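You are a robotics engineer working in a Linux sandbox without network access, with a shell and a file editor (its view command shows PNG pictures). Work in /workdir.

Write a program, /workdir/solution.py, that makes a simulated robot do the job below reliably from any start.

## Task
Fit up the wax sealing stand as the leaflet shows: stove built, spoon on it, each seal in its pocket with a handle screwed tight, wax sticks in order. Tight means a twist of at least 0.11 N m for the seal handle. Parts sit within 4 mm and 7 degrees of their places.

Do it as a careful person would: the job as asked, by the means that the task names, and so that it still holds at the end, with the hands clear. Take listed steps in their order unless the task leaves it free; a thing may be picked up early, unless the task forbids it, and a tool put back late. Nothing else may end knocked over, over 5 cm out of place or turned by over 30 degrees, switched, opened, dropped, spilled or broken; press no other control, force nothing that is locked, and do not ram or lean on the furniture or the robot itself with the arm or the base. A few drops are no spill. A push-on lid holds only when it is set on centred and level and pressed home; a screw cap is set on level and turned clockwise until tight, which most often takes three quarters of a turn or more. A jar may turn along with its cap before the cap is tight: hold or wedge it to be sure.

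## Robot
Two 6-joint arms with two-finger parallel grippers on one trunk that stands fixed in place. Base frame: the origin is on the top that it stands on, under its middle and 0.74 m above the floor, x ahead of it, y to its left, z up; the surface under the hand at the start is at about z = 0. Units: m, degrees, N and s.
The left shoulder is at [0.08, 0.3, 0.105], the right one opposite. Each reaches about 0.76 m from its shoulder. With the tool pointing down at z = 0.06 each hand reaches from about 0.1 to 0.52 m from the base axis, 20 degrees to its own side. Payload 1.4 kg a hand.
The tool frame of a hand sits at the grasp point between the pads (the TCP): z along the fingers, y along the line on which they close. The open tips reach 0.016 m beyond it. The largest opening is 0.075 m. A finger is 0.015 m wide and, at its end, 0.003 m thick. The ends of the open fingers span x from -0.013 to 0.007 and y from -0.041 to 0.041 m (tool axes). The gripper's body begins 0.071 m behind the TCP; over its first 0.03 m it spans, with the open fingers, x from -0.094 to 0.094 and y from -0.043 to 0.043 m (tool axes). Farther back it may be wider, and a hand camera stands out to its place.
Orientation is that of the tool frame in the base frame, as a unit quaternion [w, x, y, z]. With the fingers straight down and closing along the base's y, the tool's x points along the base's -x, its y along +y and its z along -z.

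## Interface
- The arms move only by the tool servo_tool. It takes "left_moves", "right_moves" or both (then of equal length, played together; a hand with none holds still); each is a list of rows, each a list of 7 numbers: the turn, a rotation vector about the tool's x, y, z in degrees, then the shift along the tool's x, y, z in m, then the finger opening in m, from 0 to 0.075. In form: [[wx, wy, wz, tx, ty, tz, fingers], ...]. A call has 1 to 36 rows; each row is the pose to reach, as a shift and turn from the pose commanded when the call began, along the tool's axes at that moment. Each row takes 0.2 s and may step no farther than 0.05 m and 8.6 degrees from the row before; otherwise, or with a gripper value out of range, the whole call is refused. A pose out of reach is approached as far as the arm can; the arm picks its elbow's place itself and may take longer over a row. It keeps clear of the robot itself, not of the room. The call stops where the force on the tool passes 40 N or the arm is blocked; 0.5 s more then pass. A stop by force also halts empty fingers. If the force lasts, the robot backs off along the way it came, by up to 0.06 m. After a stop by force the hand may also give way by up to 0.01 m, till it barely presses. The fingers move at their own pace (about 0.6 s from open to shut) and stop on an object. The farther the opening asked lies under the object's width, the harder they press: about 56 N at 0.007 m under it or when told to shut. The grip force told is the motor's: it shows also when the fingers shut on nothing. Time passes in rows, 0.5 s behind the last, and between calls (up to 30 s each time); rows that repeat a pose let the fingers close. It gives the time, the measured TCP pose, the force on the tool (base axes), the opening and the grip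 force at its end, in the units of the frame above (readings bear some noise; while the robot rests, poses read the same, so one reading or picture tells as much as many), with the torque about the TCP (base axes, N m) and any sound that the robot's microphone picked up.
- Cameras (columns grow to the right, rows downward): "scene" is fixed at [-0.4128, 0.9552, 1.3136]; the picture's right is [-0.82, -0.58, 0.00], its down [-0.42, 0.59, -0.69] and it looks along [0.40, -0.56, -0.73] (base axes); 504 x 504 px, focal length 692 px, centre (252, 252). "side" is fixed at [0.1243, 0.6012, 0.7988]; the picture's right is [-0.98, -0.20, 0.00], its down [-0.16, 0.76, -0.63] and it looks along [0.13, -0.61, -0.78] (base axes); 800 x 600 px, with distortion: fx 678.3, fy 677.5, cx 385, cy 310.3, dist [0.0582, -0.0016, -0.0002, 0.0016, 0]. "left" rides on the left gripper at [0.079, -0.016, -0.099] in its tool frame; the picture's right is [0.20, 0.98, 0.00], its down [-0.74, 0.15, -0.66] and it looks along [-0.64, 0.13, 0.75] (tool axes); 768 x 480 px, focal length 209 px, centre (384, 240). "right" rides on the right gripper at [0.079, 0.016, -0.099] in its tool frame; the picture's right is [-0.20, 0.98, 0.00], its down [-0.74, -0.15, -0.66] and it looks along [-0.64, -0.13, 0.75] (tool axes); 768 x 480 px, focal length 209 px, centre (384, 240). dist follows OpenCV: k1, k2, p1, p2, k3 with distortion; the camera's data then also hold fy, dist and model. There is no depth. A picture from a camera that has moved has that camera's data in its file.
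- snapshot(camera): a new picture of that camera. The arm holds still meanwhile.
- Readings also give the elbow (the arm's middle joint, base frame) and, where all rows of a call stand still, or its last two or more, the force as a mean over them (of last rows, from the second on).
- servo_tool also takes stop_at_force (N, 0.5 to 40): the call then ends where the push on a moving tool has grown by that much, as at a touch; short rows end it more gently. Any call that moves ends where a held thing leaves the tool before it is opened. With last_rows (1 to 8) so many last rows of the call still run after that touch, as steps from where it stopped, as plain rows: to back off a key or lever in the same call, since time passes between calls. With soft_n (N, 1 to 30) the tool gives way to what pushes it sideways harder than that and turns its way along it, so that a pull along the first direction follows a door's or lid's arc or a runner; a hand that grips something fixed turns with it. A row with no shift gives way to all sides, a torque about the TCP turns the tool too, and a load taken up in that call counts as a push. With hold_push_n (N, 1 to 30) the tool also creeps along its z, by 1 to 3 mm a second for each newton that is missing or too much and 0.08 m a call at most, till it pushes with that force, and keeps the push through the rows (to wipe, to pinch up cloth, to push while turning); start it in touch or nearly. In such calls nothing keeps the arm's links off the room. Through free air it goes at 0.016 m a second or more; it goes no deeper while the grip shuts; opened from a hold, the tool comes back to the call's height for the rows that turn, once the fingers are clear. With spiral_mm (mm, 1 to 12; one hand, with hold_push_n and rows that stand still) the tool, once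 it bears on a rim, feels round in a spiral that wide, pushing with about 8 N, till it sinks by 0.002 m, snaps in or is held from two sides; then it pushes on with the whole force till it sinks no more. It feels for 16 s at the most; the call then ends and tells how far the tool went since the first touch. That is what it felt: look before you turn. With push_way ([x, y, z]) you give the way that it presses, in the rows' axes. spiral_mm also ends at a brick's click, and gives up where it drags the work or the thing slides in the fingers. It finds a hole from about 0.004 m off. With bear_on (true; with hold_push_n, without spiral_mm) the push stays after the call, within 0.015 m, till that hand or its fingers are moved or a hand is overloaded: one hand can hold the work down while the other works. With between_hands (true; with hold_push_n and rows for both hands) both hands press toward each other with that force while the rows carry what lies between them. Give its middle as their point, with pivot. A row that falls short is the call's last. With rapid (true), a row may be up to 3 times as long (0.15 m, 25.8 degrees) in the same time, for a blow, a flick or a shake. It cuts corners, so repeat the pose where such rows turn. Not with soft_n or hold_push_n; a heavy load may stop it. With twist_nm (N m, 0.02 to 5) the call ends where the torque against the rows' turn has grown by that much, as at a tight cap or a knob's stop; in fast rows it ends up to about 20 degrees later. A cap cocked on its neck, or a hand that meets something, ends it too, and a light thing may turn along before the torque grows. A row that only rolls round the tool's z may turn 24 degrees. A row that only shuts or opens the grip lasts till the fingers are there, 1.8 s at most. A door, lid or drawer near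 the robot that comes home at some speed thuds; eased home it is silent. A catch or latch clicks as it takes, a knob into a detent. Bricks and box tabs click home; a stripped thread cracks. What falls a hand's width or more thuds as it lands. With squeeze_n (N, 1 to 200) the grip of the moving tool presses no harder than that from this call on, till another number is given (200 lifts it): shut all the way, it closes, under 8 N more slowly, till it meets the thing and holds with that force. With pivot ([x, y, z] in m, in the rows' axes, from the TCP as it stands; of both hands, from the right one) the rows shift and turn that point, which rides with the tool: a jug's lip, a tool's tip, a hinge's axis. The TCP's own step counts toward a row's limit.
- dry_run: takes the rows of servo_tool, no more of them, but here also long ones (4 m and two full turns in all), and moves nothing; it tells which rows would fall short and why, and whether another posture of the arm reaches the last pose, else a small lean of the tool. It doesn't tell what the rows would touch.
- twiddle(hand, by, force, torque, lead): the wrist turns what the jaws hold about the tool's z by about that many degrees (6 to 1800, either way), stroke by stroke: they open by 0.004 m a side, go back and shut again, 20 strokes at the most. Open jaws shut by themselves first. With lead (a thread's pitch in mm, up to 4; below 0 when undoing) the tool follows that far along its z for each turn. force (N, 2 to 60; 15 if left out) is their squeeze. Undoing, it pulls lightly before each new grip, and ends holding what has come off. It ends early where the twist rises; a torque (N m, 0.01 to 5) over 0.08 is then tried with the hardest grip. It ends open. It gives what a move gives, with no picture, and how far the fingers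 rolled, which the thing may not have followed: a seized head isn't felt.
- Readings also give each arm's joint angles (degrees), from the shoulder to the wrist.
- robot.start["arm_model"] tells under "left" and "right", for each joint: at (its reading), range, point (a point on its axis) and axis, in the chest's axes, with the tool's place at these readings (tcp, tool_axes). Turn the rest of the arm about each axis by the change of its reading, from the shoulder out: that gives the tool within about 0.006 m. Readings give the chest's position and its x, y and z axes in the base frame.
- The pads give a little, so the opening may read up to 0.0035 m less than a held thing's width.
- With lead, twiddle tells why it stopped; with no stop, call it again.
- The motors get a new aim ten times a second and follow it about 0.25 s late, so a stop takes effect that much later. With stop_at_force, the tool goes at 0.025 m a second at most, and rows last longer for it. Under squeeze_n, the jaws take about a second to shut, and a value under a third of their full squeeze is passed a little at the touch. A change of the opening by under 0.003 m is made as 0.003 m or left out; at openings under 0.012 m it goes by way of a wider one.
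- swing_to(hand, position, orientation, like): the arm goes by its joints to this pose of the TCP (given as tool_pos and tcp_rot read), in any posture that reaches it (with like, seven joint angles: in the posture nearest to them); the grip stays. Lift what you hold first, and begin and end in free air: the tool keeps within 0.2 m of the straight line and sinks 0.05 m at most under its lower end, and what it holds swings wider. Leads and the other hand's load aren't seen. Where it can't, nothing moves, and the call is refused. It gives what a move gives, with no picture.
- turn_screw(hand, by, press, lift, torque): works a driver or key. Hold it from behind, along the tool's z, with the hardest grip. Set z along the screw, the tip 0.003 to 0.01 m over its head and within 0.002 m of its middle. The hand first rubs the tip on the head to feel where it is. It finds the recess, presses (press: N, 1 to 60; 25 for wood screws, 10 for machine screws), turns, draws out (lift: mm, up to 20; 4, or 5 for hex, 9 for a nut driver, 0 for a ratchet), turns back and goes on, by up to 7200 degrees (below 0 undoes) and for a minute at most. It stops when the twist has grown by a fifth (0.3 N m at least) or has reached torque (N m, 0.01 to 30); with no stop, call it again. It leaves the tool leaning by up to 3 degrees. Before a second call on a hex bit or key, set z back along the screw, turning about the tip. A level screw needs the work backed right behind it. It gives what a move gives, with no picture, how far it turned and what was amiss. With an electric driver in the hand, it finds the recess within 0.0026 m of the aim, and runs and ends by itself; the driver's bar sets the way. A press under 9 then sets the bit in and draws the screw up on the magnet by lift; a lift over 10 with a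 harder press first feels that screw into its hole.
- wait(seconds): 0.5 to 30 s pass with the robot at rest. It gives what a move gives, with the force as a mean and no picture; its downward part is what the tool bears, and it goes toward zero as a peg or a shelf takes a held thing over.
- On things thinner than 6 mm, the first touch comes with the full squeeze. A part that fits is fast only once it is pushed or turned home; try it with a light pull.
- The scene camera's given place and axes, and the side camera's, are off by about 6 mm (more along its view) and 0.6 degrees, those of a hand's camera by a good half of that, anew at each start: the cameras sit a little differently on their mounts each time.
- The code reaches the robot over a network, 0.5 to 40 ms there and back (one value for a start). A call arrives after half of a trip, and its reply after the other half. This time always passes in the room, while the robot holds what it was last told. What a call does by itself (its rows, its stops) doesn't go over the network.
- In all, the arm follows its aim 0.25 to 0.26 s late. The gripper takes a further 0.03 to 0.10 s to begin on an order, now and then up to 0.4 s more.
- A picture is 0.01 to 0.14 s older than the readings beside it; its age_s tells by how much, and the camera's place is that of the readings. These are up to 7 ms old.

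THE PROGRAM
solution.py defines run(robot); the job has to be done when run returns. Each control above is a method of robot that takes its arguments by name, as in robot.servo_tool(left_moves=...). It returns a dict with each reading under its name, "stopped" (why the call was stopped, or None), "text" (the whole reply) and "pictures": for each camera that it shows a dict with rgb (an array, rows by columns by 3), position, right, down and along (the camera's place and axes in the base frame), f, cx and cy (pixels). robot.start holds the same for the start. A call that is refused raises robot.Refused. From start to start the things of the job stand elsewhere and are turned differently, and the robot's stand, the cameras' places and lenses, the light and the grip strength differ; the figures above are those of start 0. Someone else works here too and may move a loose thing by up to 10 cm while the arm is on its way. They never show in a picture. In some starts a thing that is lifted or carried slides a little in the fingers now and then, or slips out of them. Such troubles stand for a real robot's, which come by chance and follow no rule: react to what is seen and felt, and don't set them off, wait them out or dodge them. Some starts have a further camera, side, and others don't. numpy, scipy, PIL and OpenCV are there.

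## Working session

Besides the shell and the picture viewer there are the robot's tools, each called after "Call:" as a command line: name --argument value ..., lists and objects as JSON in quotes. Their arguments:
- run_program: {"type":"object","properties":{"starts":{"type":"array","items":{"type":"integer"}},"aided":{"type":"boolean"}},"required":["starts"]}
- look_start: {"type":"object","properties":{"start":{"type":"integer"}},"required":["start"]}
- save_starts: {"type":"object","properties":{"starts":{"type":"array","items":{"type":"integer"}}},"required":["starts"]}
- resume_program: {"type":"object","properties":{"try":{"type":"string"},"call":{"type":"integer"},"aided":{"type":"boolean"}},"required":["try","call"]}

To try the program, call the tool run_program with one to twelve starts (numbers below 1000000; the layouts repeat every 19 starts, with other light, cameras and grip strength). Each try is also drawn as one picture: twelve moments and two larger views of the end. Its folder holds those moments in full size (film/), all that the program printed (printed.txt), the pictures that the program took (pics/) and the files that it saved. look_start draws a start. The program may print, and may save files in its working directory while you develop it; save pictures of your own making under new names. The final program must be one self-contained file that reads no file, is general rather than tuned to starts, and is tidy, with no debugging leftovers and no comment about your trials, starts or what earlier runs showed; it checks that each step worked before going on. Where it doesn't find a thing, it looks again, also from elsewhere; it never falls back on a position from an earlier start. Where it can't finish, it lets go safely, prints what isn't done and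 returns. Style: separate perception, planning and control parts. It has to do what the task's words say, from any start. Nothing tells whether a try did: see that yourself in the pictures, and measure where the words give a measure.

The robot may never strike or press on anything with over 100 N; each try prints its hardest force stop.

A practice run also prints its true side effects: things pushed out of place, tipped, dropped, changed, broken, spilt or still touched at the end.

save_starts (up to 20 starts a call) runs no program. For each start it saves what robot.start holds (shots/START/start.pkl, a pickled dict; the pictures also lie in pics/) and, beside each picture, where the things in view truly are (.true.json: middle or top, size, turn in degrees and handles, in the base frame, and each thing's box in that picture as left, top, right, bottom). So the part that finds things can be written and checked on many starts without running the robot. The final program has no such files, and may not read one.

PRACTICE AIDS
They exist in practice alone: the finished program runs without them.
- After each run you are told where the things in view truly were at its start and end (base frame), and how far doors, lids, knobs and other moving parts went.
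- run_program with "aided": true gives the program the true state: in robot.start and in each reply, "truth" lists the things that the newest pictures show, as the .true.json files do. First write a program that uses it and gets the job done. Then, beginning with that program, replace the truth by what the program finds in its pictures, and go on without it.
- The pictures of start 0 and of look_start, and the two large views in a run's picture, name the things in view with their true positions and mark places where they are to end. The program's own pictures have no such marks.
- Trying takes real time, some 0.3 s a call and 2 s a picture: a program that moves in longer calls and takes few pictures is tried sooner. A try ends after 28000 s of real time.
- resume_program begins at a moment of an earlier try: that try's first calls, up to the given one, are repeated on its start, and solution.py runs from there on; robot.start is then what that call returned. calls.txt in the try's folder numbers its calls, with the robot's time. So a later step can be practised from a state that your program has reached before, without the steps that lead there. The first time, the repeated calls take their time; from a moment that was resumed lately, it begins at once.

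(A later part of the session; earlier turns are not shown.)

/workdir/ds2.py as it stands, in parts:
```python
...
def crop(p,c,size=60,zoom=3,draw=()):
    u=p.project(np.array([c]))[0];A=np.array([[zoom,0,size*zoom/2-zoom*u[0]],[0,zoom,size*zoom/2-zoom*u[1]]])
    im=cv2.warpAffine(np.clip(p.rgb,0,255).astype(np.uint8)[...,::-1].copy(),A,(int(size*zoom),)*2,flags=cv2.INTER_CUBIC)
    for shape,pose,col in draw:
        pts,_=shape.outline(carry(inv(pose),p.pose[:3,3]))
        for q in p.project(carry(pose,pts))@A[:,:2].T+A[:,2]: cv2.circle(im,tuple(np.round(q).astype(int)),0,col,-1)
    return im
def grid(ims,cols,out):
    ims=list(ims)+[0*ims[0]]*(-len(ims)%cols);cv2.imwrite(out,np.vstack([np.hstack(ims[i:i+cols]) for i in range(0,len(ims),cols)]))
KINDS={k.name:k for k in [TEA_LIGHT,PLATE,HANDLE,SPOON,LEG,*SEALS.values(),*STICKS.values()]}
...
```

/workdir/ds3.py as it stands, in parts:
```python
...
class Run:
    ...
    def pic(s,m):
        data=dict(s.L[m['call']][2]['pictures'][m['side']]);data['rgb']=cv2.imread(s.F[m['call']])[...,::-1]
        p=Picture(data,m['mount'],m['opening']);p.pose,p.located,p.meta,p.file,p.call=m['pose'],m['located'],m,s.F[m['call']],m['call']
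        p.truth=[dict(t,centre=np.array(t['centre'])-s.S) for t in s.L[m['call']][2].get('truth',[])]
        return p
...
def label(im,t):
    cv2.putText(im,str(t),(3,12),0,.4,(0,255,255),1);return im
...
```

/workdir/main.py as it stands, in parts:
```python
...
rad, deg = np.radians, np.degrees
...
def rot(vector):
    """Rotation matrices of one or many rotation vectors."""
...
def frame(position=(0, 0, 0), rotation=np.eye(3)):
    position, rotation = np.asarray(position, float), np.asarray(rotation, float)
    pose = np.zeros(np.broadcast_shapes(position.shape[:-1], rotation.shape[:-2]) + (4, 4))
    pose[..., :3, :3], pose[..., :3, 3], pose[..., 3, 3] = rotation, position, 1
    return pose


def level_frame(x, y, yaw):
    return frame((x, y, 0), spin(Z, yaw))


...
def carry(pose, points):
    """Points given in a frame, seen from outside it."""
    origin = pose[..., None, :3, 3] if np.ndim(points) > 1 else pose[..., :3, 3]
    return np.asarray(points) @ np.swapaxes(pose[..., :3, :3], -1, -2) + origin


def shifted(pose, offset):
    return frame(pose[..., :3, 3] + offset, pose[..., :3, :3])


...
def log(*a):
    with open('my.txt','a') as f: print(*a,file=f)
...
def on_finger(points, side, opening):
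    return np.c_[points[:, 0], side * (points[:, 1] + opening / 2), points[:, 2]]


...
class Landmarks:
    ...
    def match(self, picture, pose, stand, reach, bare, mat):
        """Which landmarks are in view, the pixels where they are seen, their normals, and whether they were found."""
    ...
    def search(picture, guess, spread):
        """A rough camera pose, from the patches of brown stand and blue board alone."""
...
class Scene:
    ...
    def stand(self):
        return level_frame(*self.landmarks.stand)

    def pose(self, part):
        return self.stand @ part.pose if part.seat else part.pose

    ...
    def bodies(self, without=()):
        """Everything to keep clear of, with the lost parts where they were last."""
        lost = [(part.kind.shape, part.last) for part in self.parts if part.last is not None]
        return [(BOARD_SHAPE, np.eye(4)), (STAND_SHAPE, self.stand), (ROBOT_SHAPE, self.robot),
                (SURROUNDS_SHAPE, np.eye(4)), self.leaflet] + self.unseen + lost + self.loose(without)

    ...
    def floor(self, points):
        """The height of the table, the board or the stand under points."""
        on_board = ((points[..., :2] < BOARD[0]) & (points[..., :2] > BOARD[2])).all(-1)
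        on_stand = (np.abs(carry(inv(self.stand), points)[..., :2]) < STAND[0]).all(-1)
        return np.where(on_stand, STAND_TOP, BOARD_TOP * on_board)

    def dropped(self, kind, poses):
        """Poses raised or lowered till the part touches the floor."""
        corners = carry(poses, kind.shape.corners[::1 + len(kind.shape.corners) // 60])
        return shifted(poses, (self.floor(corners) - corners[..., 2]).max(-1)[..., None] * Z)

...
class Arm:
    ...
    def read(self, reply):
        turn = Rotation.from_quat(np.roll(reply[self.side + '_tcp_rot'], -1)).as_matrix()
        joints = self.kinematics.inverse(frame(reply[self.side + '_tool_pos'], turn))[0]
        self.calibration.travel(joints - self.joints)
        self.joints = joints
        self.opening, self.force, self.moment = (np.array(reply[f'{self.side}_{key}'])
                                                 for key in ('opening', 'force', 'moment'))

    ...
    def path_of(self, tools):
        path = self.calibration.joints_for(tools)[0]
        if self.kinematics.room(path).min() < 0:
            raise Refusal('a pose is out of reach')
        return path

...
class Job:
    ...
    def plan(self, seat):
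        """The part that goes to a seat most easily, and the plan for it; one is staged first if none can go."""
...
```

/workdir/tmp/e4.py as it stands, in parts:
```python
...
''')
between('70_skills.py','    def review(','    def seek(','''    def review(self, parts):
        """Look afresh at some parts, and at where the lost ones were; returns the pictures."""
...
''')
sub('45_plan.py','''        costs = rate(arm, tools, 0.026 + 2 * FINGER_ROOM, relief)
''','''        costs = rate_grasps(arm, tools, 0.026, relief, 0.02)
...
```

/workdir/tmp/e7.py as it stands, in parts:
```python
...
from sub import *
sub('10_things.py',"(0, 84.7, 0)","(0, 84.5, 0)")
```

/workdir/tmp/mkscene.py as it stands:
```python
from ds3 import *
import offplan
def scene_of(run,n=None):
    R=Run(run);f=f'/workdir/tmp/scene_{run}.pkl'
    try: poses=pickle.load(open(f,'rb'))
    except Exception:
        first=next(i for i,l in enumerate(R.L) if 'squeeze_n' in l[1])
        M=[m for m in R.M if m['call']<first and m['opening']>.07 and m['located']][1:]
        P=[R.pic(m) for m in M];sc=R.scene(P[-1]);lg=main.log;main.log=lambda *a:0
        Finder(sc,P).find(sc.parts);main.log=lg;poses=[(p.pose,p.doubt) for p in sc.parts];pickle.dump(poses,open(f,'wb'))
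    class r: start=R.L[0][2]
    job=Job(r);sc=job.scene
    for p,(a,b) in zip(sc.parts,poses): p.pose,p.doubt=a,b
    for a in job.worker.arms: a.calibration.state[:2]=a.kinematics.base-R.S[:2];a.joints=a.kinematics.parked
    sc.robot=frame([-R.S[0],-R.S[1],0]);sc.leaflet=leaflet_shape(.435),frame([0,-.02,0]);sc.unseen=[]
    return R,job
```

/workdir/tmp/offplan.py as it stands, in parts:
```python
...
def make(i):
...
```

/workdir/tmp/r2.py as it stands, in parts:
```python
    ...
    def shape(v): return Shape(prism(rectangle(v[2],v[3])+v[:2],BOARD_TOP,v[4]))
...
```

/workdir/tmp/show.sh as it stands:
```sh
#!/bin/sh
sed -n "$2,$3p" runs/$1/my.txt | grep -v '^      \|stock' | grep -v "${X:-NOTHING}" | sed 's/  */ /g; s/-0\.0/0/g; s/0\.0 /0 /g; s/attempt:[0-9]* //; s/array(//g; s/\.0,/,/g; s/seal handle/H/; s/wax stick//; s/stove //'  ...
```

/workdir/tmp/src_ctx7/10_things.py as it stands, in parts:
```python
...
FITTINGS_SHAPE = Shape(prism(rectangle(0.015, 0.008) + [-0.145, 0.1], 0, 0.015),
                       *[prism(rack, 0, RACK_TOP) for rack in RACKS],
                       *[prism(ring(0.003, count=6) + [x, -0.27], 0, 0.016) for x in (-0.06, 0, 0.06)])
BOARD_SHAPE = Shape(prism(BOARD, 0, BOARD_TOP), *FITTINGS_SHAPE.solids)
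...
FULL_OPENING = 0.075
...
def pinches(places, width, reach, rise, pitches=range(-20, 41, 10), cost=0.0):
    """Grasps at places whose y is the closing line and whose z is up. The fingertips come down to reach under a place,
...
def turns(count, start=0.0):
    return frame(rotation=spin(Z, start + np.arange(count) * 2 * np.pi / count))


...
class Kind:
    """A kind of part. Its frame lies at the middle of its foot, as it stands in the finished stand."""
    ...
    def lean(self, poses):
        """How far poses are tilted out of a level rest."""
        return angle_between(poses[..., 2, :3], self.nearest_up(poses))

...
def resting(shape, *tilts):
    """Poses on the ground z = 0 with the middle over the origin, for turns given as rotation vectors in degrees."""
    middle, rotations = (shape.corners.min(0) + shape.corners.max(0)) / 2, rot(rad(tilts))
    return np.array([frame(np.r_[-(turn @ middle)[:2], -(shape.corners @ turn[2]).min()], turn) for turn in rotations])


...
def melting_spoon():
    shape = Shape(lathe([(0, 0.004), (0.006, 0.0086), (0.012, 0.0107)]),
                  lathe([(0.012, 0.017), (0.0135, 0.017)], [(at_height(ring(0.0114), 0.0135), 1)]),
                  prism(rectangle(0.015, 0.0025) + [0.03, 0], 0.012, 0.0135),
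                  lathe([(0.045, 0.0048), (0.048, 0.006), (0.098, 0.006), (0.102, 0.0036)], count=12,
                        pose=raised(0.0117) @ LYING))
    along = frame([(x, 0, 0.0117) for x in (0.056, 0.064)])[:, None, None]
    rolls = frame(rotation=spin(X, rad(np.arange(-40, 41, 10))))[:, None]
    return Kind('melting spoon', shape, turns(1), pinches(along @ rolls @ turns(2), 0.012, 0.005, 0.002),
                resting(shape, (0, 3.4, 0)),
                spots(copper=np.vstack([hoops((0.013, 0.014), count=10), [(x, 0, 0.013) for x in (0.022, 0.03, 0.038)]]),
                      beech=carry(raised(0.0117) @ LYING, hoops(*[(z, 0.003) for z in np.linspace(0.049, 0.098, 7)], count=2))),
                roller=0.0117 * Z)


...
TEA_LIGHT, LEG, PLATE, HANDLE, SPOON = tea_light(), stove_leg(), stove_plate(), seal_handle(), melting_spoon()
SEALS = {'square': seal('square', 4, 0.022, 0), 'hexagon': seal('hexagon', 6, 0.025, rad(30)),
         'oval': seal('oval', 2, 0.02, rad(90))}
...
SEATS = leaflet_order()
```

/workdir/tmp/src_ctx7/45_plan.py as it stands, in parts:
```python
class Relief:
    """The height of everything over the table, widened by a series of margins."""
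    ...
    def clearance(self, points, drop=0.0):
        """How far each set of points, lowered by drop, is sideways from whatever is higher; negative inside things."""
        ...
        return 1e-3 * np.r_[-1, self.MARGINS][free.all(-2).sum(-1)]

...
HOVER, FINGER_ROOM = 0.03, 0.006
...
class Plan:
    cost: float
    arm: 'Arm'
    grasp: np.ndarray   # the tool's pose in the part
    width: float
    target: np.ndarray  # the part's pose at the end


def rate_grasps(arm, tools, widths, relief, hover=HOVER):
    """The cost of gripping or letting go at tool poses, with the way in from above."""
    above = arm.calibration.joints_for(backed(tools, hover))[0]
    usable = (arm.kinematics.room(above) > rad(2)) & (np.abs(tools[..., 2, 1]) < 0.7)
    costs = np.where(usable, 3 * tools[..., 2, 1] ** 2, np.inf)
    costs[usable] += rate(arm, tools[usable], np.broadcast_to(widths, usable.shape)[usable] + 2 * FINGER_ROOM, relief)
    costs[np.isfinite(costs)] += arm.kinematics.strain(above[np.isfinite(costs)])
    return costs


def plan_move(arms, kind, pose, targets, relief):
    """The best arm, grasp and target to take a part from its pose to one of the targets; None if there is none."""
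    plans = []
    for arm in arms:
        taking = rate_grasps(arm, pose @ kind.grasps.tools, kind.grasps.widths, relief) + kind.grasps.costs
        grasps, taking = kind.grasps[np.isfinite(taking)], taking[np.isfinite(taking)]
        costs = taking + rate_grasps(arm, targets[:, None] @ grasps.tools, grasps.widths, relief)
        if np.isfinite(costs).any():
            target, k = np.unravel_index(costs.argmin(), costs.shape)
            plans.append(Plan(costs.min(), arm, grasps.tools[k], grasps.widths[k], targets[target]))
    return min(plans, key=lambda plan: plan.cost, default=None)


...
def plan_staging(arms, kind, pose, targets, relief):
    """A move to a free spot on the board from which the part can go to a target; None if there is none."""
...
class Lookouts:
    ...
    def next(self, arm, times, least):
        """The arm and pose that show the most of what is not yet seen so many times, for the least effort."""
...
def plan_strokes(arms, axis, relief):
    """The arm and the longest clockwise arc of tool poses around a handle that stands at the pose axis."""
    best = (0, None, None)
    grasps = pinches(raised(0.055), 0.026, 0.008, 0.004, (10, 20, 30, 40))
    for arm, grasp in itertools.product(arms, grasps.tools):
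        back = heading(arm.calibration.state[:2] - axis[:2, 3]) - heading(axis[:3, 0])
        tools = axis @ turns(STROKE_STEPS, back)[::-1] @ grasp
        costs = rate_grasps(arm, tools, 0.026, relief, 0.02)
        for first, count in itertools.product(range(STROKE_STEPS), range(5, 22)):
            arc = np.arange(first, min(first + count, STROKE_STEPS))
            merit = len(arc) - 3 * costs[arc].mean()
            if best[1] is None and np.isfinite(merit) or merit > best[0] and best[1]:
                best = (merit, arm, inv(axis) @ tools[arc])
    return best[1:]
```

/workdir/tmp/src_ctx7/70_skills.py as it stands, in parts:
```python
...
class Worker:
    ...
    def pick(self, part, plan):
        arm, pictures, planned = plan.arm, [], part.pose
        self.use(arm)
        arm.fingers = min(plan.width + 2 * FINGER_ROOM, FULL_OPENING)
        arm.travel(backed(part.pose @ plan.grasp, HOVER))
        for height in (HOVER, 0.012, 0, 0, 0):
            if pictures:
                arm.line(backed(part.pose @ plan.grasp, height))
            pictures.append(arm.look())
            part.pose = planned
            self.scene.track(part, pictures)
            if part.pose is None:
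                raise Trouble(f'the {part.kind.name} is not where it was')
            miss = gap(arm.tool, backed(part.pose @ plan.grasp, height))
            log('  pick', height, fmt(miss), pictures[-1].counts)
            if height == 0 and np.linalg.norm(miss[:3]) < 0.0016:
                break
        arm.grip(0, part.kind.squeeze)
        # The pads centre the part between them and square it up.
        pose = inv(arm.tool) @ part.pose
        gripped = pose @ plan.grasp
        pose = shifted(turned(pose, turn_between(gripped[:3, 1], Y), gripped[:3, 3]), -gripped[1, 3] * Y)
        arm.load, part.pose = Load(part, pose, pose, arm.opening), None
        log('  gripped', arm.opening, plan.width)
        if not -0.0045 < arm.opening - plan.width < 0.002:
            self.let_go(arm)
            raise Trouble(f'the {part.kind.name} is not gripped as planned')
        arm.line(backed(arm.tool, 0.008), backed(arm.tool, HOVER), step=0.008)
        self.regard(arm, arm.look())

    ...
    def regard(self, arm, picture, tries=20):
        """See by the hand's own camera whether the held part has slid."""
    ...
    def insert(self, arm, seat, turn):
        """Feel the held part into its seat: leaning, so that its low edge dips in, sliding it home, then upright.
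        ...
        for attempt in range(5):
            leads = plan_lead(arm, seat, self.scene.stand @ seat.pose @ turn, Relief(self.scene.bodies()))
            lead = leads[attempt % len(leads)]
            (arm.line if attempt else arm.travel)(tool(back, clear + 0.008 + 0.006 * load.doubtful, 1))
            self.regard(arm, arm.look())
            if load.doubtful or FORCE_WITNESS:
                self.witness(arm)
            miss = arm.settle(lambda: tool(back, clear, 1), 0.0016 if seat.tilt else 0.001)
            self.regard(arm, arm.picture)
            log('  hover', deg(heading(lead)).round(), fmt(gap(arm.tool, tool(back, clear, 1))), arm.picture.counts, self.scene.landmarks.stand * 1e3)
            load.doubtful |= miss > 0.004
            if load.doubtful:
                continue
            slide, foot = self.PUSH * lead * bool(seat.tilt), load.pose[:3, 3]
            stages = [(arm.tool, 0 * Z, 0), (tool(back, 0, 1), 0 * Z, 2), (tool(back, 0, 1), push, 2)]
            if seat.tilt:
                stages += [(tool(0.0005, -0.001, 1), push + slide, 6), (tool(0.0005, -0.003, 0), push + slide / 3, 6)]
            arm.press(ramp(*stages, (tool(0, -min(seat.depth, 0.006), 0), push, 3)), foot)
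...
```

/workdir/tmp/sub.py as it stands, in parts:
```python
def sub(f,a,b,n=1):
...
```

```bash
cd /workdir && cat tmp/sub.py && python - <<'E'
import sys;sys.path.insert(0,'/workdir/tmp')
from sub import *
sub('70_skills.py',"""            self.regard(arm, arm.picture)
            log('  hover'""","""            self.regard(arm, arm.picture, 0)
            log('  hover'""")
sub('45_plan.py',"""    width: float
    target""","""    width: float
    room: float         # beside each finger on the way in
    target""")
sub('45_plan.py',"""    for arm in arms:
        taking = rate_grasps(arm, pose @ kind.grasps.tools, kind.grasps.widths, relief) + kind.grasps.costs
        grasps, taking = kind.grasps[np.isfinite(taking)], taking[np.isfinite(taking)]
        costs = taking + rate_grasps(arm, targets[:, None] @ grasps.tools, grasps.widths, relief)
        if np.isfinite(costs).any():
            target, k = np.unravel_index(costs.argmin(), costs.shape)
            plans.append(Plan(costs.min(), arm, grasps.tools[k], grasps.widths[k], targets[target]))
""","""    for arm, (room, cost) in itertools.product(arms, [(FINGER_ROOM, 0), (FINGER_ROOM / 2, 1.5)]):
        taking = rate_grasps(arm, pose @ kind.grasps.tools, kind.grasps.widths, relief, room) + kind.grasps.costs + cost
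        usable = taking < min([plan.cost for plan in plans], default=np.inf)
        grasps = kind.grasps[usable]
        costs = taking[usable] + rate_grasps(arm, targets[:, None] @ grasps.tools, grasps.widths, relief)
        if np.isfinite(costs).any():
            target, k = np.unravel_index(costs.argmin(), costs.shape)
            plans.append(Plan(costs.min(), arm, grasps.tools[k], grasps.widths[k], room, targets[target]))
""")
sub('45_plan.py',"def rate_grasps(arm, tools, widths, relief, hover=HOVER):","def rate_grasps(arm, tools, widths, relief, room=FINGER_ROOM, hover=HOVER):")
sub('45_plan.py',"[usable] + 2 * FINGER_ROOM, relief)","[usable] + 2 * room, relief)")
sub('45_plan.py',"rate_grasps(arm, tools, 0.026, relief, 0.02)","rate_grasps(arm, tools, 0.026, relief, hover=0.02)")
sub('70_skills.py',"min(plan.width + 2 * FINGER_ROOM, FULL_OPENING)","min(plan.width + 2 * plan.room, FULL_OPENING)")
sub('10_things.py',"""    return Kind('melting spoon', shape, turns(1), pinches(along @ rolls @ turns(2), 0.012, 0.005, 0.002),
                resting(shape, (0, 3.4, 0)),
""","""    places = along @ rolls @ turns(2)
    grasps = pinches(places, 0.012, 0.005, 0.002) + pinches(places, 0.012, 0.003, 0.002, cost=1)
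    return Kind('melting spoon', shape, turns(1), grasps, resting(shape, (0, 3.4, 0)),
""")
E
./build.sh; cat > tmp/rndplan.py <<'E'
from xp import *
import offplan,collections
main.log=lambda *a:0
rng=np.random.default_rng(int(sys.argv[2]));name=sys.argv[1];N=int(sys.argv[3])
K={'light':TEA_LIGHT,'plate':PLATE,'spoon':SPOON,'handle':HANDLE,'seal':SEALS['hexagon']}[name]
COM={'spoon':np.array([.038,0,.011])}.get(name,K.middle)
def settle(sc,P):
    for s in (8,4,2,1,.5):
        for _ in range(3):
            v=rng.normal(size=(60,3))*rad([s,s,0]);v[0]=0;c=carry(P,COM)
            Q=frame(c,rot(v))@frame(-c)@P;C=carry(Q,K.shape.corners)
            Q=shifted(Q,(sc.floor(C)-C[...,2]).max(-1)[:,None]*Z);P=Q[carry(Q,COM)[:,2].argmin()]
    return P
res=collections.Counter();bad=[]
for n in range(N):
    i=rng.choice([0,1,3,6,10,12]);job=offplan.make(i);sc=job.scene;S=-sc.robot[:2,3]
    part=next(p for p in sc.parts if p.kind is K and p.pose is not None)
    done=[s for s in SEATS[:[s.kind for s in SEATS].index(K)+2*(K is HANDLE)]]
    for s in done:
        q=next((p for p in sc.parts if p.kind is s.kind and not p.seat and p is not part),None)
        if q: q.pose,q.seat=s.pose,s
    seat=[s for s in SEATS if s.kind is K][-1]
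    while True:
        xy=np.array([rng.uniform(.12,.3),rng.uniform(-.32,.38)])-S if name in('light','plate','spoon') else np.array([rng.uniform(-.2,.16),rng.uniform(-.42,-.16)])
        if len(sys.argv)>4 and name in('light','plate','spoon'): xy[0]=-.225+rng.uniform(-.04,.02)
        P=level_frame(*xy,rng.uniform(0,7))@K.rests[0];P=settle(sc,sc.dropped(K,P))
        C=carry(P,K.shape.points)
        rl=Relief([b for b in sc.bodies([part]) if b[0] is not BOARD_SHAPE]+[(FITTINGS_SHAPE,np.eye(4))])
        if rl.clearance(C*[1,1,0]+.001*Z)>=.004 and K.lean(P)<rad(40) and (xy+S)[0]>.11: break
    part.pose=P;tg,rl=sc.stand@seat.pose@K.symmetry,Relief(sc.bodies([part]))
    pl=plan_move(job.worker.arms,K,P,tg,rl);r='direct'
    if not pl: pl=plan_staging(job.worker.arms,K,P,tg,rl);r='staged' if pl else 'FAIL'
    if pl and pl.cost>5: r+='-hard'
    res[r]+=1
    if r=='FAIL': bad.append((i,P));print('  FAIL',i,'base',((carry(P,K.middle)[:2]+S)*1e3).round(),'cell',(carry(P,K.middle)*1e3).round(),'x',P[:3,0].round(2).tolist(),'z',P[:3,2].round(2).tolist())
print(name,dict(res));pickle.dump(bad,open(f'/workdir/tmp/bad_{name}.pkl','wb'))
E
(./py tmp/rndplan.py spoon 0 80 edge; ./py tmp/rndplan.py light 0 60 ) > tmp/o1.txt 2>&1 & (./py tmp/rndplan.py plate 0 80 edge; ./py tmp/rndplan.py handle 0 60) > tmp/o2.txt 2>&1; wait; cat tmp/o1.txt tmp/o2.txt
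```

```text
def sub(f,a,b,n=1):
    f='/workdir/src/'+f if not f.startswith('/') else f
    s=open(f).read();assert s.count(a)>=1,(f,a);open(f,'w').write(s.replace(a,b,n))
def between(f,a,b,new):
    f='/workdir/src/'+f;s=open(f).read();i=s.index(a);j=s.index(b,i) if b else len(s);open(f,'w').write(s[:i]+new+s[j:])
  FAIL 1 base [171. 313.] cell [-236.  273.    7.] x [0.01, -1.0, -0.06] z [0.01, -0.06, 1.0]
  FAIL 10 base [ 163. -316.] cell [-244. -306.   12.] x [-0.43, 0.89, -0.15] z [-0.31, 0.01, 0.95]
  FAIL 12 base [ 141. -276.] cell [-216. -166.   13.] x [-0.28, 0.95, -0.14] z [0.21, 0.2, 0.96]
  FAIL 0 base [ 144. -297.] cell [-213. -287.   15.] x [-0.21, -0.98, -0.07] z [0.01, -0.07, 1.0]
spoon {'direct': 55, 'FAIL': 4, 'staged': 14, 'staged-hard': 2, 'direct-hard': 5}
  FAIL 3 base [174. 241.] cell [-233.  301.   13.] x [-0.84, 0.45, -0.3] z [-0.33, 0.01, 0.94]
  FAIL 1 base [131. 366.] cell [-276.  326.    7.] x [0.62, 0.78, 0.0] z [0.0, 0.0, 1.0]
  FAIL 0 base [149. 266.] cell [-208.  276.   16.] x [-0.86, 0.51, 0.0] z [0.0, 0.0, 1.0]
  FAIL 10 base [171. 246.] cell [-236.  256.   13.] x [-0.34, -0.93, -0.1] z [-0.31, 0.01, 0.95]
light {'direct-hard': 3, 'direct': 53, 'FAIL': 4}
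  FAIL 12 base [145. 261.] cell [-212.  371.    8.] x [0.47, -0.87, 0.15] z [-0.15, 0.09, 0.98]
  FAIL 1 base [ 162. -243.] cell [-245. -283.    8.] x [-0.99, -0.04, -0.15] z [-0.16, 0.08, 0.98]
  FAIL 1 base [ 162. -253.] cell [-245. -293.    8.] x [0.71, -0.69, 0.15] z [-0.17, 0.04, 0.98]
  FAIL 1 base [ 165. -253.] cell [-242. -293.   10.] x [0.77, 0.62, 0.14] z [-0.18, -0.0, 0.98]
  FAIL 1 base [ 156. -269.] cell [-251. -309.    4.] x [0.72, 0.7, 0.0] z [0.0, 0.0, 1.0]
  FAIL 10 base [ 174. -229.] cell [-233. -219.   10.] x [0.65, 0.74, 0.14] z [-0.18, -0.02, 0.98]
  FAIL 0 base [154. 378.] cell [-203.  388.    8.] x [0.02, -0.99, 0.15] z [-0.09, 0.15, 0.98]
  FAIL 0 base [140. 224.] cell [-217.  234.   10.] x [0.8, -0.6, 0.04] z [-0.14, -0.12, 0.98]
  FAIL 12 base [ 148. -325.] cell [-209. -215.   11.] x [-0.98, -0.12, -0.18] z [-0.16, -0.12, 0.98]
  FAIL 10 base [193. 307.] cell [-214.  317.   11.] x [0.61, 0.78, 0.18] z [-0.19, -0.07, 0.98]
  FAIL 0 base [108.  20.] cell [-249.   30.    8.] x [-0.1, 0.99, -0.0] z [-0.17, -0.02, 0.98]
  FAIL 10 base [147. 236.] cell [-260.  246.    4.] x [0.91, 0.42, 0.0] z [0.0, 0.0, 1.0]
  FAIL 1 base [155. 234.] cell [-252.  194.    4.] x [-0.93, 0.37, 0.0] z [0.0, 0.0, 1.0]
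  FAIL 12 base [141. 237.] cell [-216.  347.   11.] x [-0.35, 0.92, -0.17] z [-0.16, 0.11, 0.98]
  FAIL 12 base [140. 381.] cell [-217.  491.    4.] x [0.48, 0.88, 0.0] z [0.0, 0.0, 1.0]
  FAIL 12 base [139. 364.] cell [-218.  474.    4.] x [-0.7, -0.72, 0.0] z [0.0, 0.0, 1.0]
  FAIL 3 base [182. 306.] cell [-225.  366.    8.] x [-0.99, 0.05, -0.15] z [-0.15, 0.1, 0.98]
  FAIL 10 base [190. 311.] cell [-217.  321.   11.] x [0.96, 0.22, 0.18] z [-0.2, 0.06, 0.98]
plate {'FAIL': 18, 'direct': 51, 'direct-hard': 9, 'staged-hard': 1, 'staged': 1}
handle {'direct': 49, 'staged': 10, 'direct-hard': 1}
```

```bash
cd /workdir && cat > tmp/s1.py <<'E'
from mkscene import *
for run in ['019_start52','019_start56','019_start48','019_start47']:
    R,job=scene_of(run);sc=job.scene
    for K in (SPOON,PLATE,TEA_LIGHT):
        p=next(p for p in sc.parts if p.kind is K);seat=next(s for s in SEATS if s.kind is K)
        rl=Relief(sc.bodies([p]));tg=sc.stand@seat.pose@K.symmetry
        for f in plan_move,plan_staging:
            pl=f(job.worker.arms,K,p.pose,tg,rl)
            if pl:
                T=p.pose@pl.grasp
                tips=[carry(T,on_finger(FINGER,s,pl.width+o))[:,2].min()*1e3 for o in (2*pl.room,0) for s in(-1,1)]
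                print(run,K.name,f.__name__,pl.arm.side,'%.1f'%pl.cost,pl.room,'lean %.0f'%deg(np.arcsin(T[2,1])),np.round(tips,1),deg(pl.arm.path_of(np.array([T,pl.target@pl.grasp]))).round().tolist());break
        else: print(run,K.name,'FAIL')
E
./py tmp/s1.py
```

```text
019_start52 melting spoon plan_move left 3.4 0.006 lean 19 [0.3 8.7 2.2 6.8] [[81.0, 20.0, 108.0, 24.0, 102.0, -18.0], [33.0, 38.0, 57.0, 74.0, 75.0, -55.0]]
019_start52 stove plate plan_move right 1.5 0.006 lean 0 [9.8 9.9 9.8 9.9] [[-0.0, -13.0, 138.0, 55.0, 70.0, -88.0], [38.0, 36.0, 62.0, 65.0, 102.0, 36.0]]
019_start52 tea light plan_move left 1.2 0.006 lean 12 [11.6 22.4 12.8 21.1] [[71.0, -8.0, 134.0, 41.0, 84.0, -80.0], [40.0, 32.0, 82.0, 36.0, 88.0, -4.0]]
019_start56 melting spoon plan_staging left 3.4 0.006 lean -3 [11.8 10.5 11.5 10.8] [[5.0, 6.0, 128.0, 63.0, 82.0, 17.0], [-51.0, -3.0, 141.0, 59.0, 64.0, 98.0]]
019_start56 stove plate plan_move left 1.0 0.006 lean -0 [9.8 9.8 9.8 9.8] [[52.0, 7.0, 123.0, 20.0, 92.0, 4.0], [26.0, 20.0, 88.0, 45.0, 74.0, -30.0]]
019_start56 tea light plan_move left 0.7 0.006 lean 0 [18.  18.1 18.  18. ] [[61.0, -19.0, 143.0, 25.0, 90.0, -0.0], [31.0, 19.0, 100.0, 31.0, 90.0, 1.0]]
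019_start48 melting spoon plan_move left 1.8 0.006 lean -18 [10.9  2.9  9.1  4.8] [[44.0, -37.0, 155.0, 43.0, 96.0, 82.0], [40.0, 26.0, 81.0, 58.0, 104.0, -52.0]]
019_start48 stove plate plan_move right 1.3 0.006 lean -11 [13.3 -0.3 12.1  0.9] [[79.0, -17.0, 149.0, 16.0, 115.0, 16.0], [40.0, 33.0, 71.0, 48.0, 80.0, -17.0]]
019_start48 tea light plan_move left 0.8 0.006 lean -0 [18.  17.9 18.  17.9] [[-3.0, -13.0, 137.0, 36.0, 90.0, -0.0], [36.0, 34.0, 75.0, 50.0, 92.0, 6.0]]
019_start47 melting spoon plan_move left 2.0 0.006 lean 10 [ 9.9 14.4 10.9 13.4] [[74.0, 35.0, 81.0, 70.0, 105.0, 71.0], [39.0, 19.0, 88.0, 60.0, 90.0, -52.0]]
019_start47 stove plate plan_move left 1.2 0.006 lean 7 [ 2.4 10.9  3.1 10.1] [[73.0, -23.0, 146.0, 48.0, 76.0, -82.0], [45.0, 20.0, 88.0, 49.0, 111.0, 41.0]]
019_start47 tea light plan_move right 7.9 0.006 lean -0 [17.9 17.9 17.9 17.9] [[75.0, 48.0, 62.0, 42.0, 60.0, -44.0], [46.0, 18.0, 106.0, 16.0, 91.0, 1.0]]
```

```bash
cd /workdir && cat > tmp/audit.py <<'E'
import sys,re,glob
for d in sorted(sum([glob.glob(f'/workdir/runs/{a}') for a in sys.argv[1:]],[])):
    L=open(d+'/my.txt').read().split('\n');print('==',d.split('/')[-1],[l for l in L if l.startswith('END')]);cur='';hov=0
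    c=lambda l:re.sub(r' +',' ',l).replace('-0.0','0')[:150]
    for i,l in enumerate(L):
        if re.match(r'\S.* (left|right) \d',l): cur=l.split(' left')[0].split(' right')[0];hov=0
        f=None
        if l.startswith('  hover'):
            hov+=1
            if hov>1: f='again'
        if re.search('TROUBLE|STOP|refused|staging|seated False|Traceback|Error',l): f='!'
        if l.startswith('    track') and int(l.split()[-2])>=20 and float(l.split()[-1])<.42: f='weak'
        if l.startswith('   WITNESS'):
            v=[float(x) for x in l.split(']')[1].split('|')[0].split()];a=[float(x) for x in l.split('|')[1].split()[:3]]
            if max(map(abs,v))>2 or max(map(abs,a))>2.5 or ' WITNESS 1' in l: f='slid'
        m=re.search(r'T\((\S+) (\S+) (\S+) t(\d+)/(\d+)\)',l)
        if m and 'plate' not in cur and max(abs(float(x)) for x in m.groups()[:3])>2: f='off'
        if l.startswith('  pick 0 ') and not L[i+1].startswith('    track'):
            v=[float(x) for x in l.split('|')[0].split()[2:]]
            if sum(x*x for x in v)>2.2**2: f='miss'
        if l.startswith('   stroke') and not L[i+1].startswith('   stroke') and float(l.split('[')[0].split()[-1])<.2: f='twist'
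        if f: print(' ',i+1,f,cur[:12],c(l))
E
./py tmp/audit.py '019*'
```

```text
== 019_start47 ['END [] 1430/731']
  38 slid tea light  WITNESS 2 [-89. 198. -32.] -1.1 -0.1 -1.2 | 0.1 -3.2 0 124 0.49 0.52 T(-1 1 2 t2/3)
  193 again seal handle  hover -180.0 1.1 0.1 1.3 | 0.2 -0.2 -0.1 [ 5 31 22 3 6] [-0.2 0.6 2.4]
  228 slid seal handle  WITNESS 2 [ -99. -196. -136.] 2.2 0 2.3 | 0.0 4.1 0.0 64 0.31 0.51 T(1 -2 -1 t4/9)
  230 again seal handle  hover 120.0 1.2 0.0 0.5 | 0 -0.4 0 [ 0 38 4 45 295] [-0. 0.6 3.2]
  234 slid seal handle  WITNESS 2 [-108. -199. -125.] -0.6 0.1 -2.1 | 0 -2.4 0 77 0.39 0.60 T(1 -1 -1 t10/14)
  236 again seal handle  hover 120.0 -0.1 -0.4 0.1 | 0.3 0.3 0 [ 0 33 7 46 295] [-0.1 0.5 3.4]
  240 slid seal handle  WITNESS 2 [ -75. -205. -130.] -2.5 0 -2.5 | 0.0 -3.5 0.0 101 0.52 0.64 T(0 -1 0 t7/7)
  242 again seal handle  hover 30.0 0.4 0.1 0.6 | 0.4 -0.1 0 [ 0 22 16 36 256] [0. 0.5 3.7]
  262 twist seal handle  stroke 4.58 -0.1 0.4 0.5 | 0.0 -0.1 0.2 0.0246 0.16 [0.2 0.8 2.5] (37 -105 85 y123 t0)
  311 slid melting spoo  WITNESS 2 [ -89. -250. -37.] 1.3 -0.7 1.3 | 3.6 0.2 -0.6 123 0.38 0.51 T(-0 -0 -1 t4/2)
  319 again melting spoo  hover 120.0 -0.2 0.0 -0.2 | 0.3 0.2 0 [ 36 37 14 14 182] [-0. 0.6 3.3]
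== 019_start48 ['END [] 1302/693']
  205 twist seal handle  stroke 4.17 -0.4 0.2 0.3 | -0.1 0.1 0.1 0.0246 0.16 [-0.9 1.5 7.6] (36 -38 85 y-127 t1)
  207 ! seal handle  staging seal handle right [-180. -335.1 17. ]
  208 weak seal handle  track seal handle 0.2 0.4 0.1 | 0 0.1 -0.1 124 0.40
  210 weak seal handle  track seal handle 0.4 0.1 0.0 | 0.0 0.1 0.1 238 0.41
  267 miss seal handle  pick 0 1.5 -0.8 4.2 | 0.1 -0.7 0.1 [ 0 0 0 10 128]
  279 again seal handle  hover -180.0 1.5 1.1 2.5 | 0.2 -0.5 -0.1 [32 27 1 4 39] [-0.6 1.1 9.9]
== 019_start52 ["END ['melting spoon'] 1567/845"]
  115 again stove plate  hover 30.0 -0.6 0.2 -1.2 | -0.2 0.2 0.1 [80 28 53 5 38] [-0.1 0.1 2.1]
  209 twist seal handle  stroke 3.75 -0.6 0.2 0.3 | 0.1 0.1 0.2 0.0246 0.19 [-0. 0.4 2.7] (35 -40 85 y71 t1)
  221 miss seal handle  pick 0 2.5 -0.1 1.9 | -0.1 -0.5 -0.1 [ 0 1 0 4 184]
  233 again seal handle  hover -180.0 2.0 2.3 1.6 | 0.2 -0.6 0.1 [ 0 25 0 2 55] [0.1 0.3 3.1]
  264 miss seal handle  pick 0 0.6 2.3 2.1 | 0.1 -0.1 0.2 [ 0 14 0 3 113]
  274 again seal handle  hover -120.0 1.6 0.6 3.1 | 0.6 -0.9 -0.2 [ 0 10 0 1 16] [-0.1 0.4 1.5]
  278 again seal handle  hover -180.0 -0.7 -0.4 -0.7 | 0.0 0.2 0.0 [ 0 6 0 1 22] [-0.1 0.5 1.5]
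  282 again seal handle  hover -90.0 0.3 -0.6 0.2 | 0 -0.2 -0.2 [ 0 4 0 0 10] [-0.1 0.5 1.8]
  286 again seal handle  hover 150.0 0.2 -0.7 1.4 | 0.2 -0.5 0.2 [ 0 1 0 1 25] [-0.1 0.5 1.9]
  287 ! seal handle TROUBLE the seal handle does not go in t 1030/560 attempt:2281 fill:2271 place:2157 insert:2152
  332 ! seal handle TROUBLE there is no way to take the melting spoon to its place t 1316/679 attempt:2281 fill:2267 plan:2262
  337 ! seal handle TROUBLE there is no way to take the melting spoon to its place t 1330/689 attempt:2281 fill:2267 plan:2262
  342 ! seal handle TROUBLE there is no way to take the melting spoon to its place t 1343/701 attempt:2281 fill:2267 plan:2262
  362 again red wax stic  hover 135.0 -0.3 0.4 0.6 | -0.2 0.1 0 [ 28 30 81 18 134] [-0.1 0.3 0.6]
  369 again red wax stic  hover -45.0 -0.3 -0.5 -0.2 | 0.0 0.2 -0.2 [ 23 28 77 10 151] [-0. 0.3 1.1]
  403 ! blue wax sti  STOP stopped in row 15 (left hand): the held thing left the tool; the commanded pose is now the measured one 0.0 [-1.5 0.9 -2.5]
  404 ! blue wax sti TROUBLE stopped in row 15 (left hand): the held thing left the tool; the commanded pose is now the measured one t 1474/791 attempt:2281 fill:2271 plac
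== 019_start56 ["END ['melting spoon'] 1262/660"]
  33 miss tea light  pick 0 2.1 0.0 1.0 | 0.1 -0.1 -0.1 [ 0 0 20 23 86]
  78 again stove leg  hover 120.0 0.2 1.0 0.3 | 0.1 0.3 0.4 [81 48 9 2 36] [-0.5 0. 3.4]
  131 miss square seal  pick 0 -3.3 -3.1 -1.4 | -0.9 0.6 0.1 [ 6 6 0 2 192]
  269 again seal handle  hover -150.0 0.4 0.2 0.1 | -0.1 -0.3 -0.2 [21 6 0 6 59] [-0.6 0.4 3.1]
  291 ! seal handle TROUBLE there is no way to take the melting spoon to its place t 1092/551 attempt:2281 fill:2267 plan:2262
  296 ! seal handle TROUBLE there is no way to take the melting spoon to its place t 1106/561 attempt:2281 fill:2267 plan:2262
  301 ! seal handle TROUBLE there is no way to take the melting spoon to its place t 1120/570 attempt:2281 fill:2267 plan:2262
```

```bash
cd /workdir && W=130 tmp/show.sh 019_start47 184 196;  W=130 tmp/show.sh 019_start47 210 264; echo; W=130 X=track tmp/show.sh 019_start48 257 285;  echo; W=130 X=track tmp/show.sh 019_start56 121 140
```

```text
 gripped 0.0246 0.026
 in hand -1.2 0.2 3.0 | -0.1 -3.8 0.1 76 0.59 0.67 3.3 0.0246 DOUBT T(0 -0 1 t85/85)
 in hand 0.2 0.2 0.2 | -0.1 0 0.1 73 0.60 0.65 0.4 0.0246 DOUBT T(0 0 -0 t8/9)
 WITNESS 2 [-29. 167. 1.] 0.2 0.2 0.4 | -0.1 -0.6 0.1 165 0.45 0.47 T(0 0 0 t7/9)
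 in hand -0.2 0.1 0.2 | -0.1 -0.2 0.1 73 0.61 0.65 0.3 0.0246 T(0 0 0 t9/10)
 hover -150 -2.6 -1.8 -3.0 | -0.6 0.6 0.3 [30 33 25 5 6] [-0.2 0.6 2.6]
 in hand -0.1 0.1 0.2 | -0.1 -0.1 0.1 73 0.63 0.64 0.2 0.0246 DOUBT T(0 -0 -1 t8/10)
 WITNESS 2 [-23. 174. 3.] -0.8 0 0.8 | 0 -0.2 0 161 0.48 0.51 T(0 -0 -1 t8/10)
 in hand 0.4 0 -0.2 | 0 0.3 0 73 0.63 0.66 0.5 0.0246 T(1 -0 -0 t8/9)
 hover -180 1.1 0.1 1.3 | 0.2 -0.2 -0.1 [ 5 31 22 3 6] [-0.2 0.6 2.4]
 in hand 0.3 -0.2 -0.4 | 0.1 0.3 -0.1 73 0.60 0.60 0.5 0.0246 T(0 1 -1 t0/1)
 felt 0.8 0.1 -4.1 | -0.3 -0.1 0.1 [ 1. -0.7 2.4] [-0.4 0.8 2.8]
 in hand 0.3 -0.2 -0.3 | 0.1 0.3 -0.1 73 0.60 0.60 0.5 0.0246 T(1 1 -1 t0/1)
 stroke 3.33 -0.4 0.1 -0.5 | -0.1 0.2 0 0.0246 04 [-0.2 1. 1.7] (36 -39 85 y-31 t0)
 stroke 3.75 0.5 0.5 0.3 | 0.1 -0.2 0.1 0.0246 0.19 [-0.2 1. 2.5] (36 -40 85 y-128 t1)
 stroke 4.17 -0.3 -0.4 0.8 | 0 0.1 0.1 0.0246 0.21 [-0.1 1. 2.5] (36 -39 85 y-128 t0)
 track H -0.2 -0.5 -0.1 | -0.5 0.2 0 241 0.73
H right 1.80 [[-10, 0, 130, 19, 72, -28.0], [54, 15, 112, 46, 138, -101.0]] t 647/370
 track H 0.1 0 0 | 0 0 -0.1 83 0.59
 pick 0.03 1.0 -0.4 1.6 | 0 -0.5 -0.5 [ 0 2 0 14 111]
 track H 0.1 -0.1 0 | 0 0 0 153 0.58
 pick 0.012 0.3 -0.1 1.2 | -0.1 -0.3 -0.2 [ 0 0 0 16 94]
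 track H 0.1 -0.1 0 | 0 0 -0.1 210 0.55
 pick 0 0.3 0.2 -0.3 | 0 -0.2 0 [ 0 0 0 7 82]
 gripped 0.0244 0.026
 in hand 1.3 0 1.7 | 0 2.1 0 23 0.41 0.54 2.2 0.0244 DOUBT T(-0 0 -0 t83/83)
 in hand 0.2 0 0.8 | 0 0.9 0 25 0.39 0.46 0.9 0.0244 DOUBT T(-0 0 -0 t9/8)
 WITNESS 2 [-104. -199. -124.] -0.9 0 0.6 | 0 -1.2 0 82 0.51 0.64 T(1 0 -0 t9/8)
 in hand -2.6 0 -1.4 | 0 -2.3 0 32 0.36 0.58 3.1 0.0244 DOUBT T(1 -0 -2 t8/9)
 hover 90 -0.3 -1.3 -0.8 | 0.2 0.6 -0.2 [ 0 26 2 46 288] [-0. 0.6 3.2]
 in hand -2.2 0 -1.8 | 0 -2.0 0 32 0.31 0.57 2.9 0.0244 DOUBT T(1 -1 -0 t8/9)
 WITNESS 2 [ -99. -196. -136.] 2.2 0 2.3 | 0 4.1 0 64 0.31 0.51 T(1 -2 -1 t4/9)
 in hand 1.3 0 0.6 | 0 0.7 0 20 0.40 0.58 1.4 0.0244 T(2 -1 -1 t8/13)
 hover 120 1.2 0 0.5 | 0 -0.4 0 [ 0 38 4 45 295] [-0. 0.6 3.2]
 in hand 0 0 0 | 0 0 0 18 0.26 0.26 0 0.0244 T(2 -2 -1 t1/5)
 felt -0.3 0.5 -0.7 | 0.1 -0.5 0.2 [-1.1 0.9 3.4] [-0.1 0.4 3. ]
 in hand 1.4 0 0.5 | 0 0.7 0 20 0.35 0.61 1.5 0.0244 DOUBT T(2 -1 -1 t8/14)
 WITNESS 2 [-108. -199. -125.] -0.6 0.1 -2.1 | 0 -2.4 0 77 0.39 0.60 T(1 -1 -1 t10/14)
 in hand 0 0 0 | 0 0 0 28 0.55 0.55 0 0.0244 T(2 -1 -1 t8/11)
 hover 120 -0.1 -0.4 0.1 | 0.3 0.3 0 [ 0 33 7 46 295] [-0.1 0.5 3.4]
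 in hand -0.1 0 -0.1 | 0 -0.1 0 28 0.41 0.41 0.2 0.0244 T(1 -2 -0 t1/3)
 felt -1.2 1.7 0.2 | -0.1 -0.7 0.3 [-0.7 -0.6 2.7] [0. 0.4 2.6]
 in hand -3.2 0 -2.8 | 0 -4.2 0 33 0.43 0.53 4.4 0.0244 DOUBT T(1 -2 0 t8/7)
 WITNESS 2 [ -75. -205. -130.] -2.5 0 -2.5 | 0 -3.5 0 101 0.52 0.64 T(0 -1 0 t7/7)
 in hand -0.3 0 -0.3 | 0 -0.3 0 33 0.49 0.51 0.4 0.0244 T(-0 -1 -0 t8/9)
 hover 30 0.4 0.1 0.6 | 0.4 -0.1 0 [ 0 22 16 36 256] [0. 0.5 3.7]
 in hand -0.3 0 -0.2 | 0 -0.2 0 33 0.45 0.45 0.3 0.0244 T(-0 -0 -1 t0/0)
 felt -0.4 0.3 -4.1 | -0.1 -0.4 0.2 [-0.9 0.3 4.3] [-0.1 0.6 3.5]
 in hand -0.3 0 -0.2 | 0 -0.2 0 33 0.44 0.44 0.4 0.0244 T(0 0 -0 t0/0)
 down -0.1 0.5 -4.0 | -0.3 -0.1 0 [-0.7 -2.1 1. ] [-0.2 0.7 3.7]
 track H 0.3 0.2 -0.3 | 0.2 -0.5 0 122 0.49
 seated True (36 -105 90 y126 t0)
 route cost 37.7
 strokes right 21 [[21, 22, 81, 74, 59, -83.0], [36, 21, 82, 73, 119, 78.0]]
 stroke 0.00 -0.2 -2.3 -0.7 | -0.8 -0.3 0 0.0246 0.05 [-0.2 0.7 3.8] (36 -105 89 y-24 t0)
 stroke 0.42 -0.3 0.3 0.8 | -0.2 -0.2 0.2 0.0246 0.00 [-0.1 0.7 3.6] (36 -106 89 y-174 t0)
 stroke 0.83 -0.3 0.1 0.5 | -0.1 0 0.3 0.0246 0.03 [-0.1 0.7 3.2] (36 -105 88 y36 t0)
 stroke 1.25 -1.3 0.1 0.3 | -0.1 0 0 0.0246 0.01 [-0. 0.7 2.8] (36 -106 88 y-113 t0)
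 stroke 1.67 0.3 -0.2 0.1 | 0.1 -0.1 0 0.0246 0.04 [0. 0.7 2.8] (36 -106 87 y97 t1)
 stroke 2.08 -0.1 -0.6 0.4 | -0.1 -0.1 0.2 0.0246 0.02 [0. 0.7 2.7] (36 -106 87 y-53 t0)
 stroke 2.50 0.1 0.2 0.1 | 0 0 0 0.0246 01 [0.1 0.7 2.7] (36 -106 86 y158 t1)
 stroke 2.92 -0.3 -0.7 0.7 | 0.1 0 -0.1 0.0246 0.03 [0.1 0.7 2.6] (36 -106 86 y8 t1)
 stroke 3.33 -0.2 0.2 -0.4 | 0.1 0 0.2 0.0246 0.00 [0.1 0.7 2.8] (36 -106 85 y-142 t0)
 stroke 3.75 -0.1 0.2 0.5 | -0.1 0.2 0.2 0.0246 0.11 [0.1 0.8 2.7] (36 -106 85 y123 t0)
 stroke 4.17 1.0 -0.1 0.9 | 0 -0.2 0.2 0.0246 0.16 [0.1 0.8 2.5] (36 -106 85 y123 t0)
 stroke 4.58 -0.1 0.4 0.5 | 0 -0.1 0.2 0.0246 0.16 [0.2 0.8 2.5] (37 -105 85 y123 t0)
 track H -0.5 -0.4 -0.1 | -0.2 0.5 0 250 0.68
H right 2.03 [[14, 30, 94, 71, 91, -10.0], [45, -26, 155, -19, 103, 4.0]] t 958/492

H right 2.01 [[-17, 31, 92, 51, 70, 58.0], [38, -17, 150, -25, 97, 5.0]] t 878/466
 pick 0.03 -2.6 -0.2 -1.0 | -0.4 0.4 0 [ 0 0 0 12 171]
 pick 0.012 -1.2 -0.2 -0.2 | -0.1 0.1 0.5 [ 0 0 0 11 149]
 pick 0 1.0 -1.2 3.7 | 0.2 -0.3 0.2 [ 0 0 0 10 133]
 pick 0 1.5 -0.9 3.8 | 0.4 -0.2 0.3 [ 0 0 0 9 130]
 pick 0 1.5 -0.8 4.2 | 0.1 -0.7 0.1 [ 0 0 0 10 128]
 gripped 0.0246 0.026
 in hand 3.3 -0.2 -6.3 | 0.1 4.9 -0.1 76 0.35 0.56 7.3 0.0246 DOUBT T(1 0 1 t85/85)
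 in hand 2.3 -0.4 -5.4 | 0.2 5.1 -0.2 76 0.49 0.56 6.0 0.0246 DOUBT T(-0 0 0 t8/8)
 WITNESS 2 [-32. 144. -88.] 0.9 -0.1 -1.4 | 0 2.0 -0.1 188 0.45 0.49 T(0 0 0 t10/8)
 in hand -0.2 0 0.1 | 0 -0.2 0.1 89 0.44 0.49 0.3 0.0246 T(-1 1 0 t8/6)
 hover -150 -0.5 0.4 0.1 | 0.3 -0.1 -0.1 [25 24 2 2 41] [-0.7 1. 8. ]
 in hand 0 -0.1 -0.1 | 0 0 0 89 0.51 0.51 0.2 0.0246 T(-1 1 -2 t1/2)
 felt 0.5 1.1 -1.2 | 0.3 -0.5 0 [ 0.2 -1.4 3.6] [-0.7 1. 8. ]
 in hand -0.1 -0.1 0 | 0.1 -0.1 0 89 0.55 0.56 0.2 0.0246 DOUBT T(-1 -0 -0 t9/8)
 WITNESS 2 [-28. 156. -89.] -0.8 -0.2 1.6 | 0.1 -1.6 -0.1 181 0.44 0.50 T(0 0 -1 t8/8)
 in hand 0.1 0 -0.1 | 0 0.1 0 84 0.62 0.64 0.2 0.0246 T(-0 1 -0 t8/8)
 hover -180 1.5 1.1 2.5 | 0.2 -0.5 -0.1 [32 27 1 4 39] [-0.6 1.1 9.9]
 in hand 0.1 -0.2 -0.2 | 0.1 0.1 -0.1 82 0.57 0.57 0.3 0.0246 T(-0 1 -1 t0/0)
 felt -1.1 0.8 -4.0 | 0.2 0.2 0.1 [0.2 0.2 3.5] [-0.6 1.1 10.1]
 in hand 0.2 -0.2 -0.2 | 0.1 0.1 -0.1 83 0.58 0.58 0.3 0.0246 T(0 1 -1 t0/0)
 down -0.9 0.9 -4.1 | 0.1 0.1 0.1 [-1.7 0.3 3.6] [-0.6 1.1 10.6]
 seated True (-33 -72 90 y170 t0)

square seal right 1.25 [[45, 2, 125, 30, 111, 37.0], [42, 35, 75, 46, 110, 36.0]] t 281/189
 pick 0.03 1.9 2.1 1.3 | 0.8 -0.2 0.1 [ 76 33 2 3 230]
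 pick 0.012 1.1 -0.5 0.1 | 0.2 0 -0.2 [ 44 13 0 2 202]
 pick 0 1.8 0.1 1.5 | 0.2 0 -0.2 [ 10 6 0 0 186]
 pick 0 0 -1.5 -1.5 | 0.1 0.2 -0.2 [ 6 5 0 2 181]
 pick 0 -3.3 -3.1 -1.4 | -0.9 0.6 0.1 [ 6 6 0 2 192]
 gripped 0.0211 0.022
 in hand 0 0.1 0 | -0.1 0 0 49 0.70 0.70 0.1 0.0211 T(-0 0 1 t2/1)
 in hand 0.1 0 0 | 0 0.1 0 49 0.69 0.70 0.1 0.0211 T(-0 0 0 t8/9)
 in hand 0 0 0 | 0 0 0 49 0.73 0.73 0.1 0.0211 T(0 0 0 t8/9)
 hover -135.0 -0.5 -0.1 -0.8 | 0 -0.2 0.2 [49 34 8 12 41] [-0.4 0.4 3.6]
 in hand 0 0 0 | 0 0 0 31 0.56 0.56 0 0.0211 T(-0 0 0 t1/1)
 felt -0.6 -0.5 -7.4 | 0.3 0.5 -0.2 [-1.5 -2.2 1. ] [-0.5 0.4 2.1]
 in hand 0 0 0 | 0 0 0 31 0.61 0.61 0.1 0.0211 T(-0 0 0 t0/1)
 down -0.6 -0.4 -7.4 | 0.1 0.3 -0.2 [-1.9 -1.7 2.1] [-0.6 0.4 2.5]
```

```bash
cd /workdir && cat > tmp/s5.py <<'E'
from ds3 import *
R=Run(sys.argv[1]);a,b=map(int,sys.argv[2:4]);ims=[];last=None
for j,m in enumerate(R.M):
    if m['load']: last=m
    if a<=m['call']<=b and not m['load'] and last and m['side']!=last['side'] and m['call']-last['call']<6:
        k=KINDS[last['load'][0]];W=last['tool']@last['load'][1];nx=next(x for x in R.M[j:] if x['load']);W2=last['tool']@nx['load'][1]
        c=carry(W,k.middle)
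        for mm,sz in ((last,170),(m,90)):
            ims.append(label(crop(R.pic(mm),c,sz,300/sz+1e-6,[(k.shape,W,(0,255,0)),(k.shape,W2,(255,0,255))]),mm['call']))
grid(ims,4,'tmp/a.png')
E
./py tmp/s5.py 019_start47 370 450
```

```text
(no output)
```

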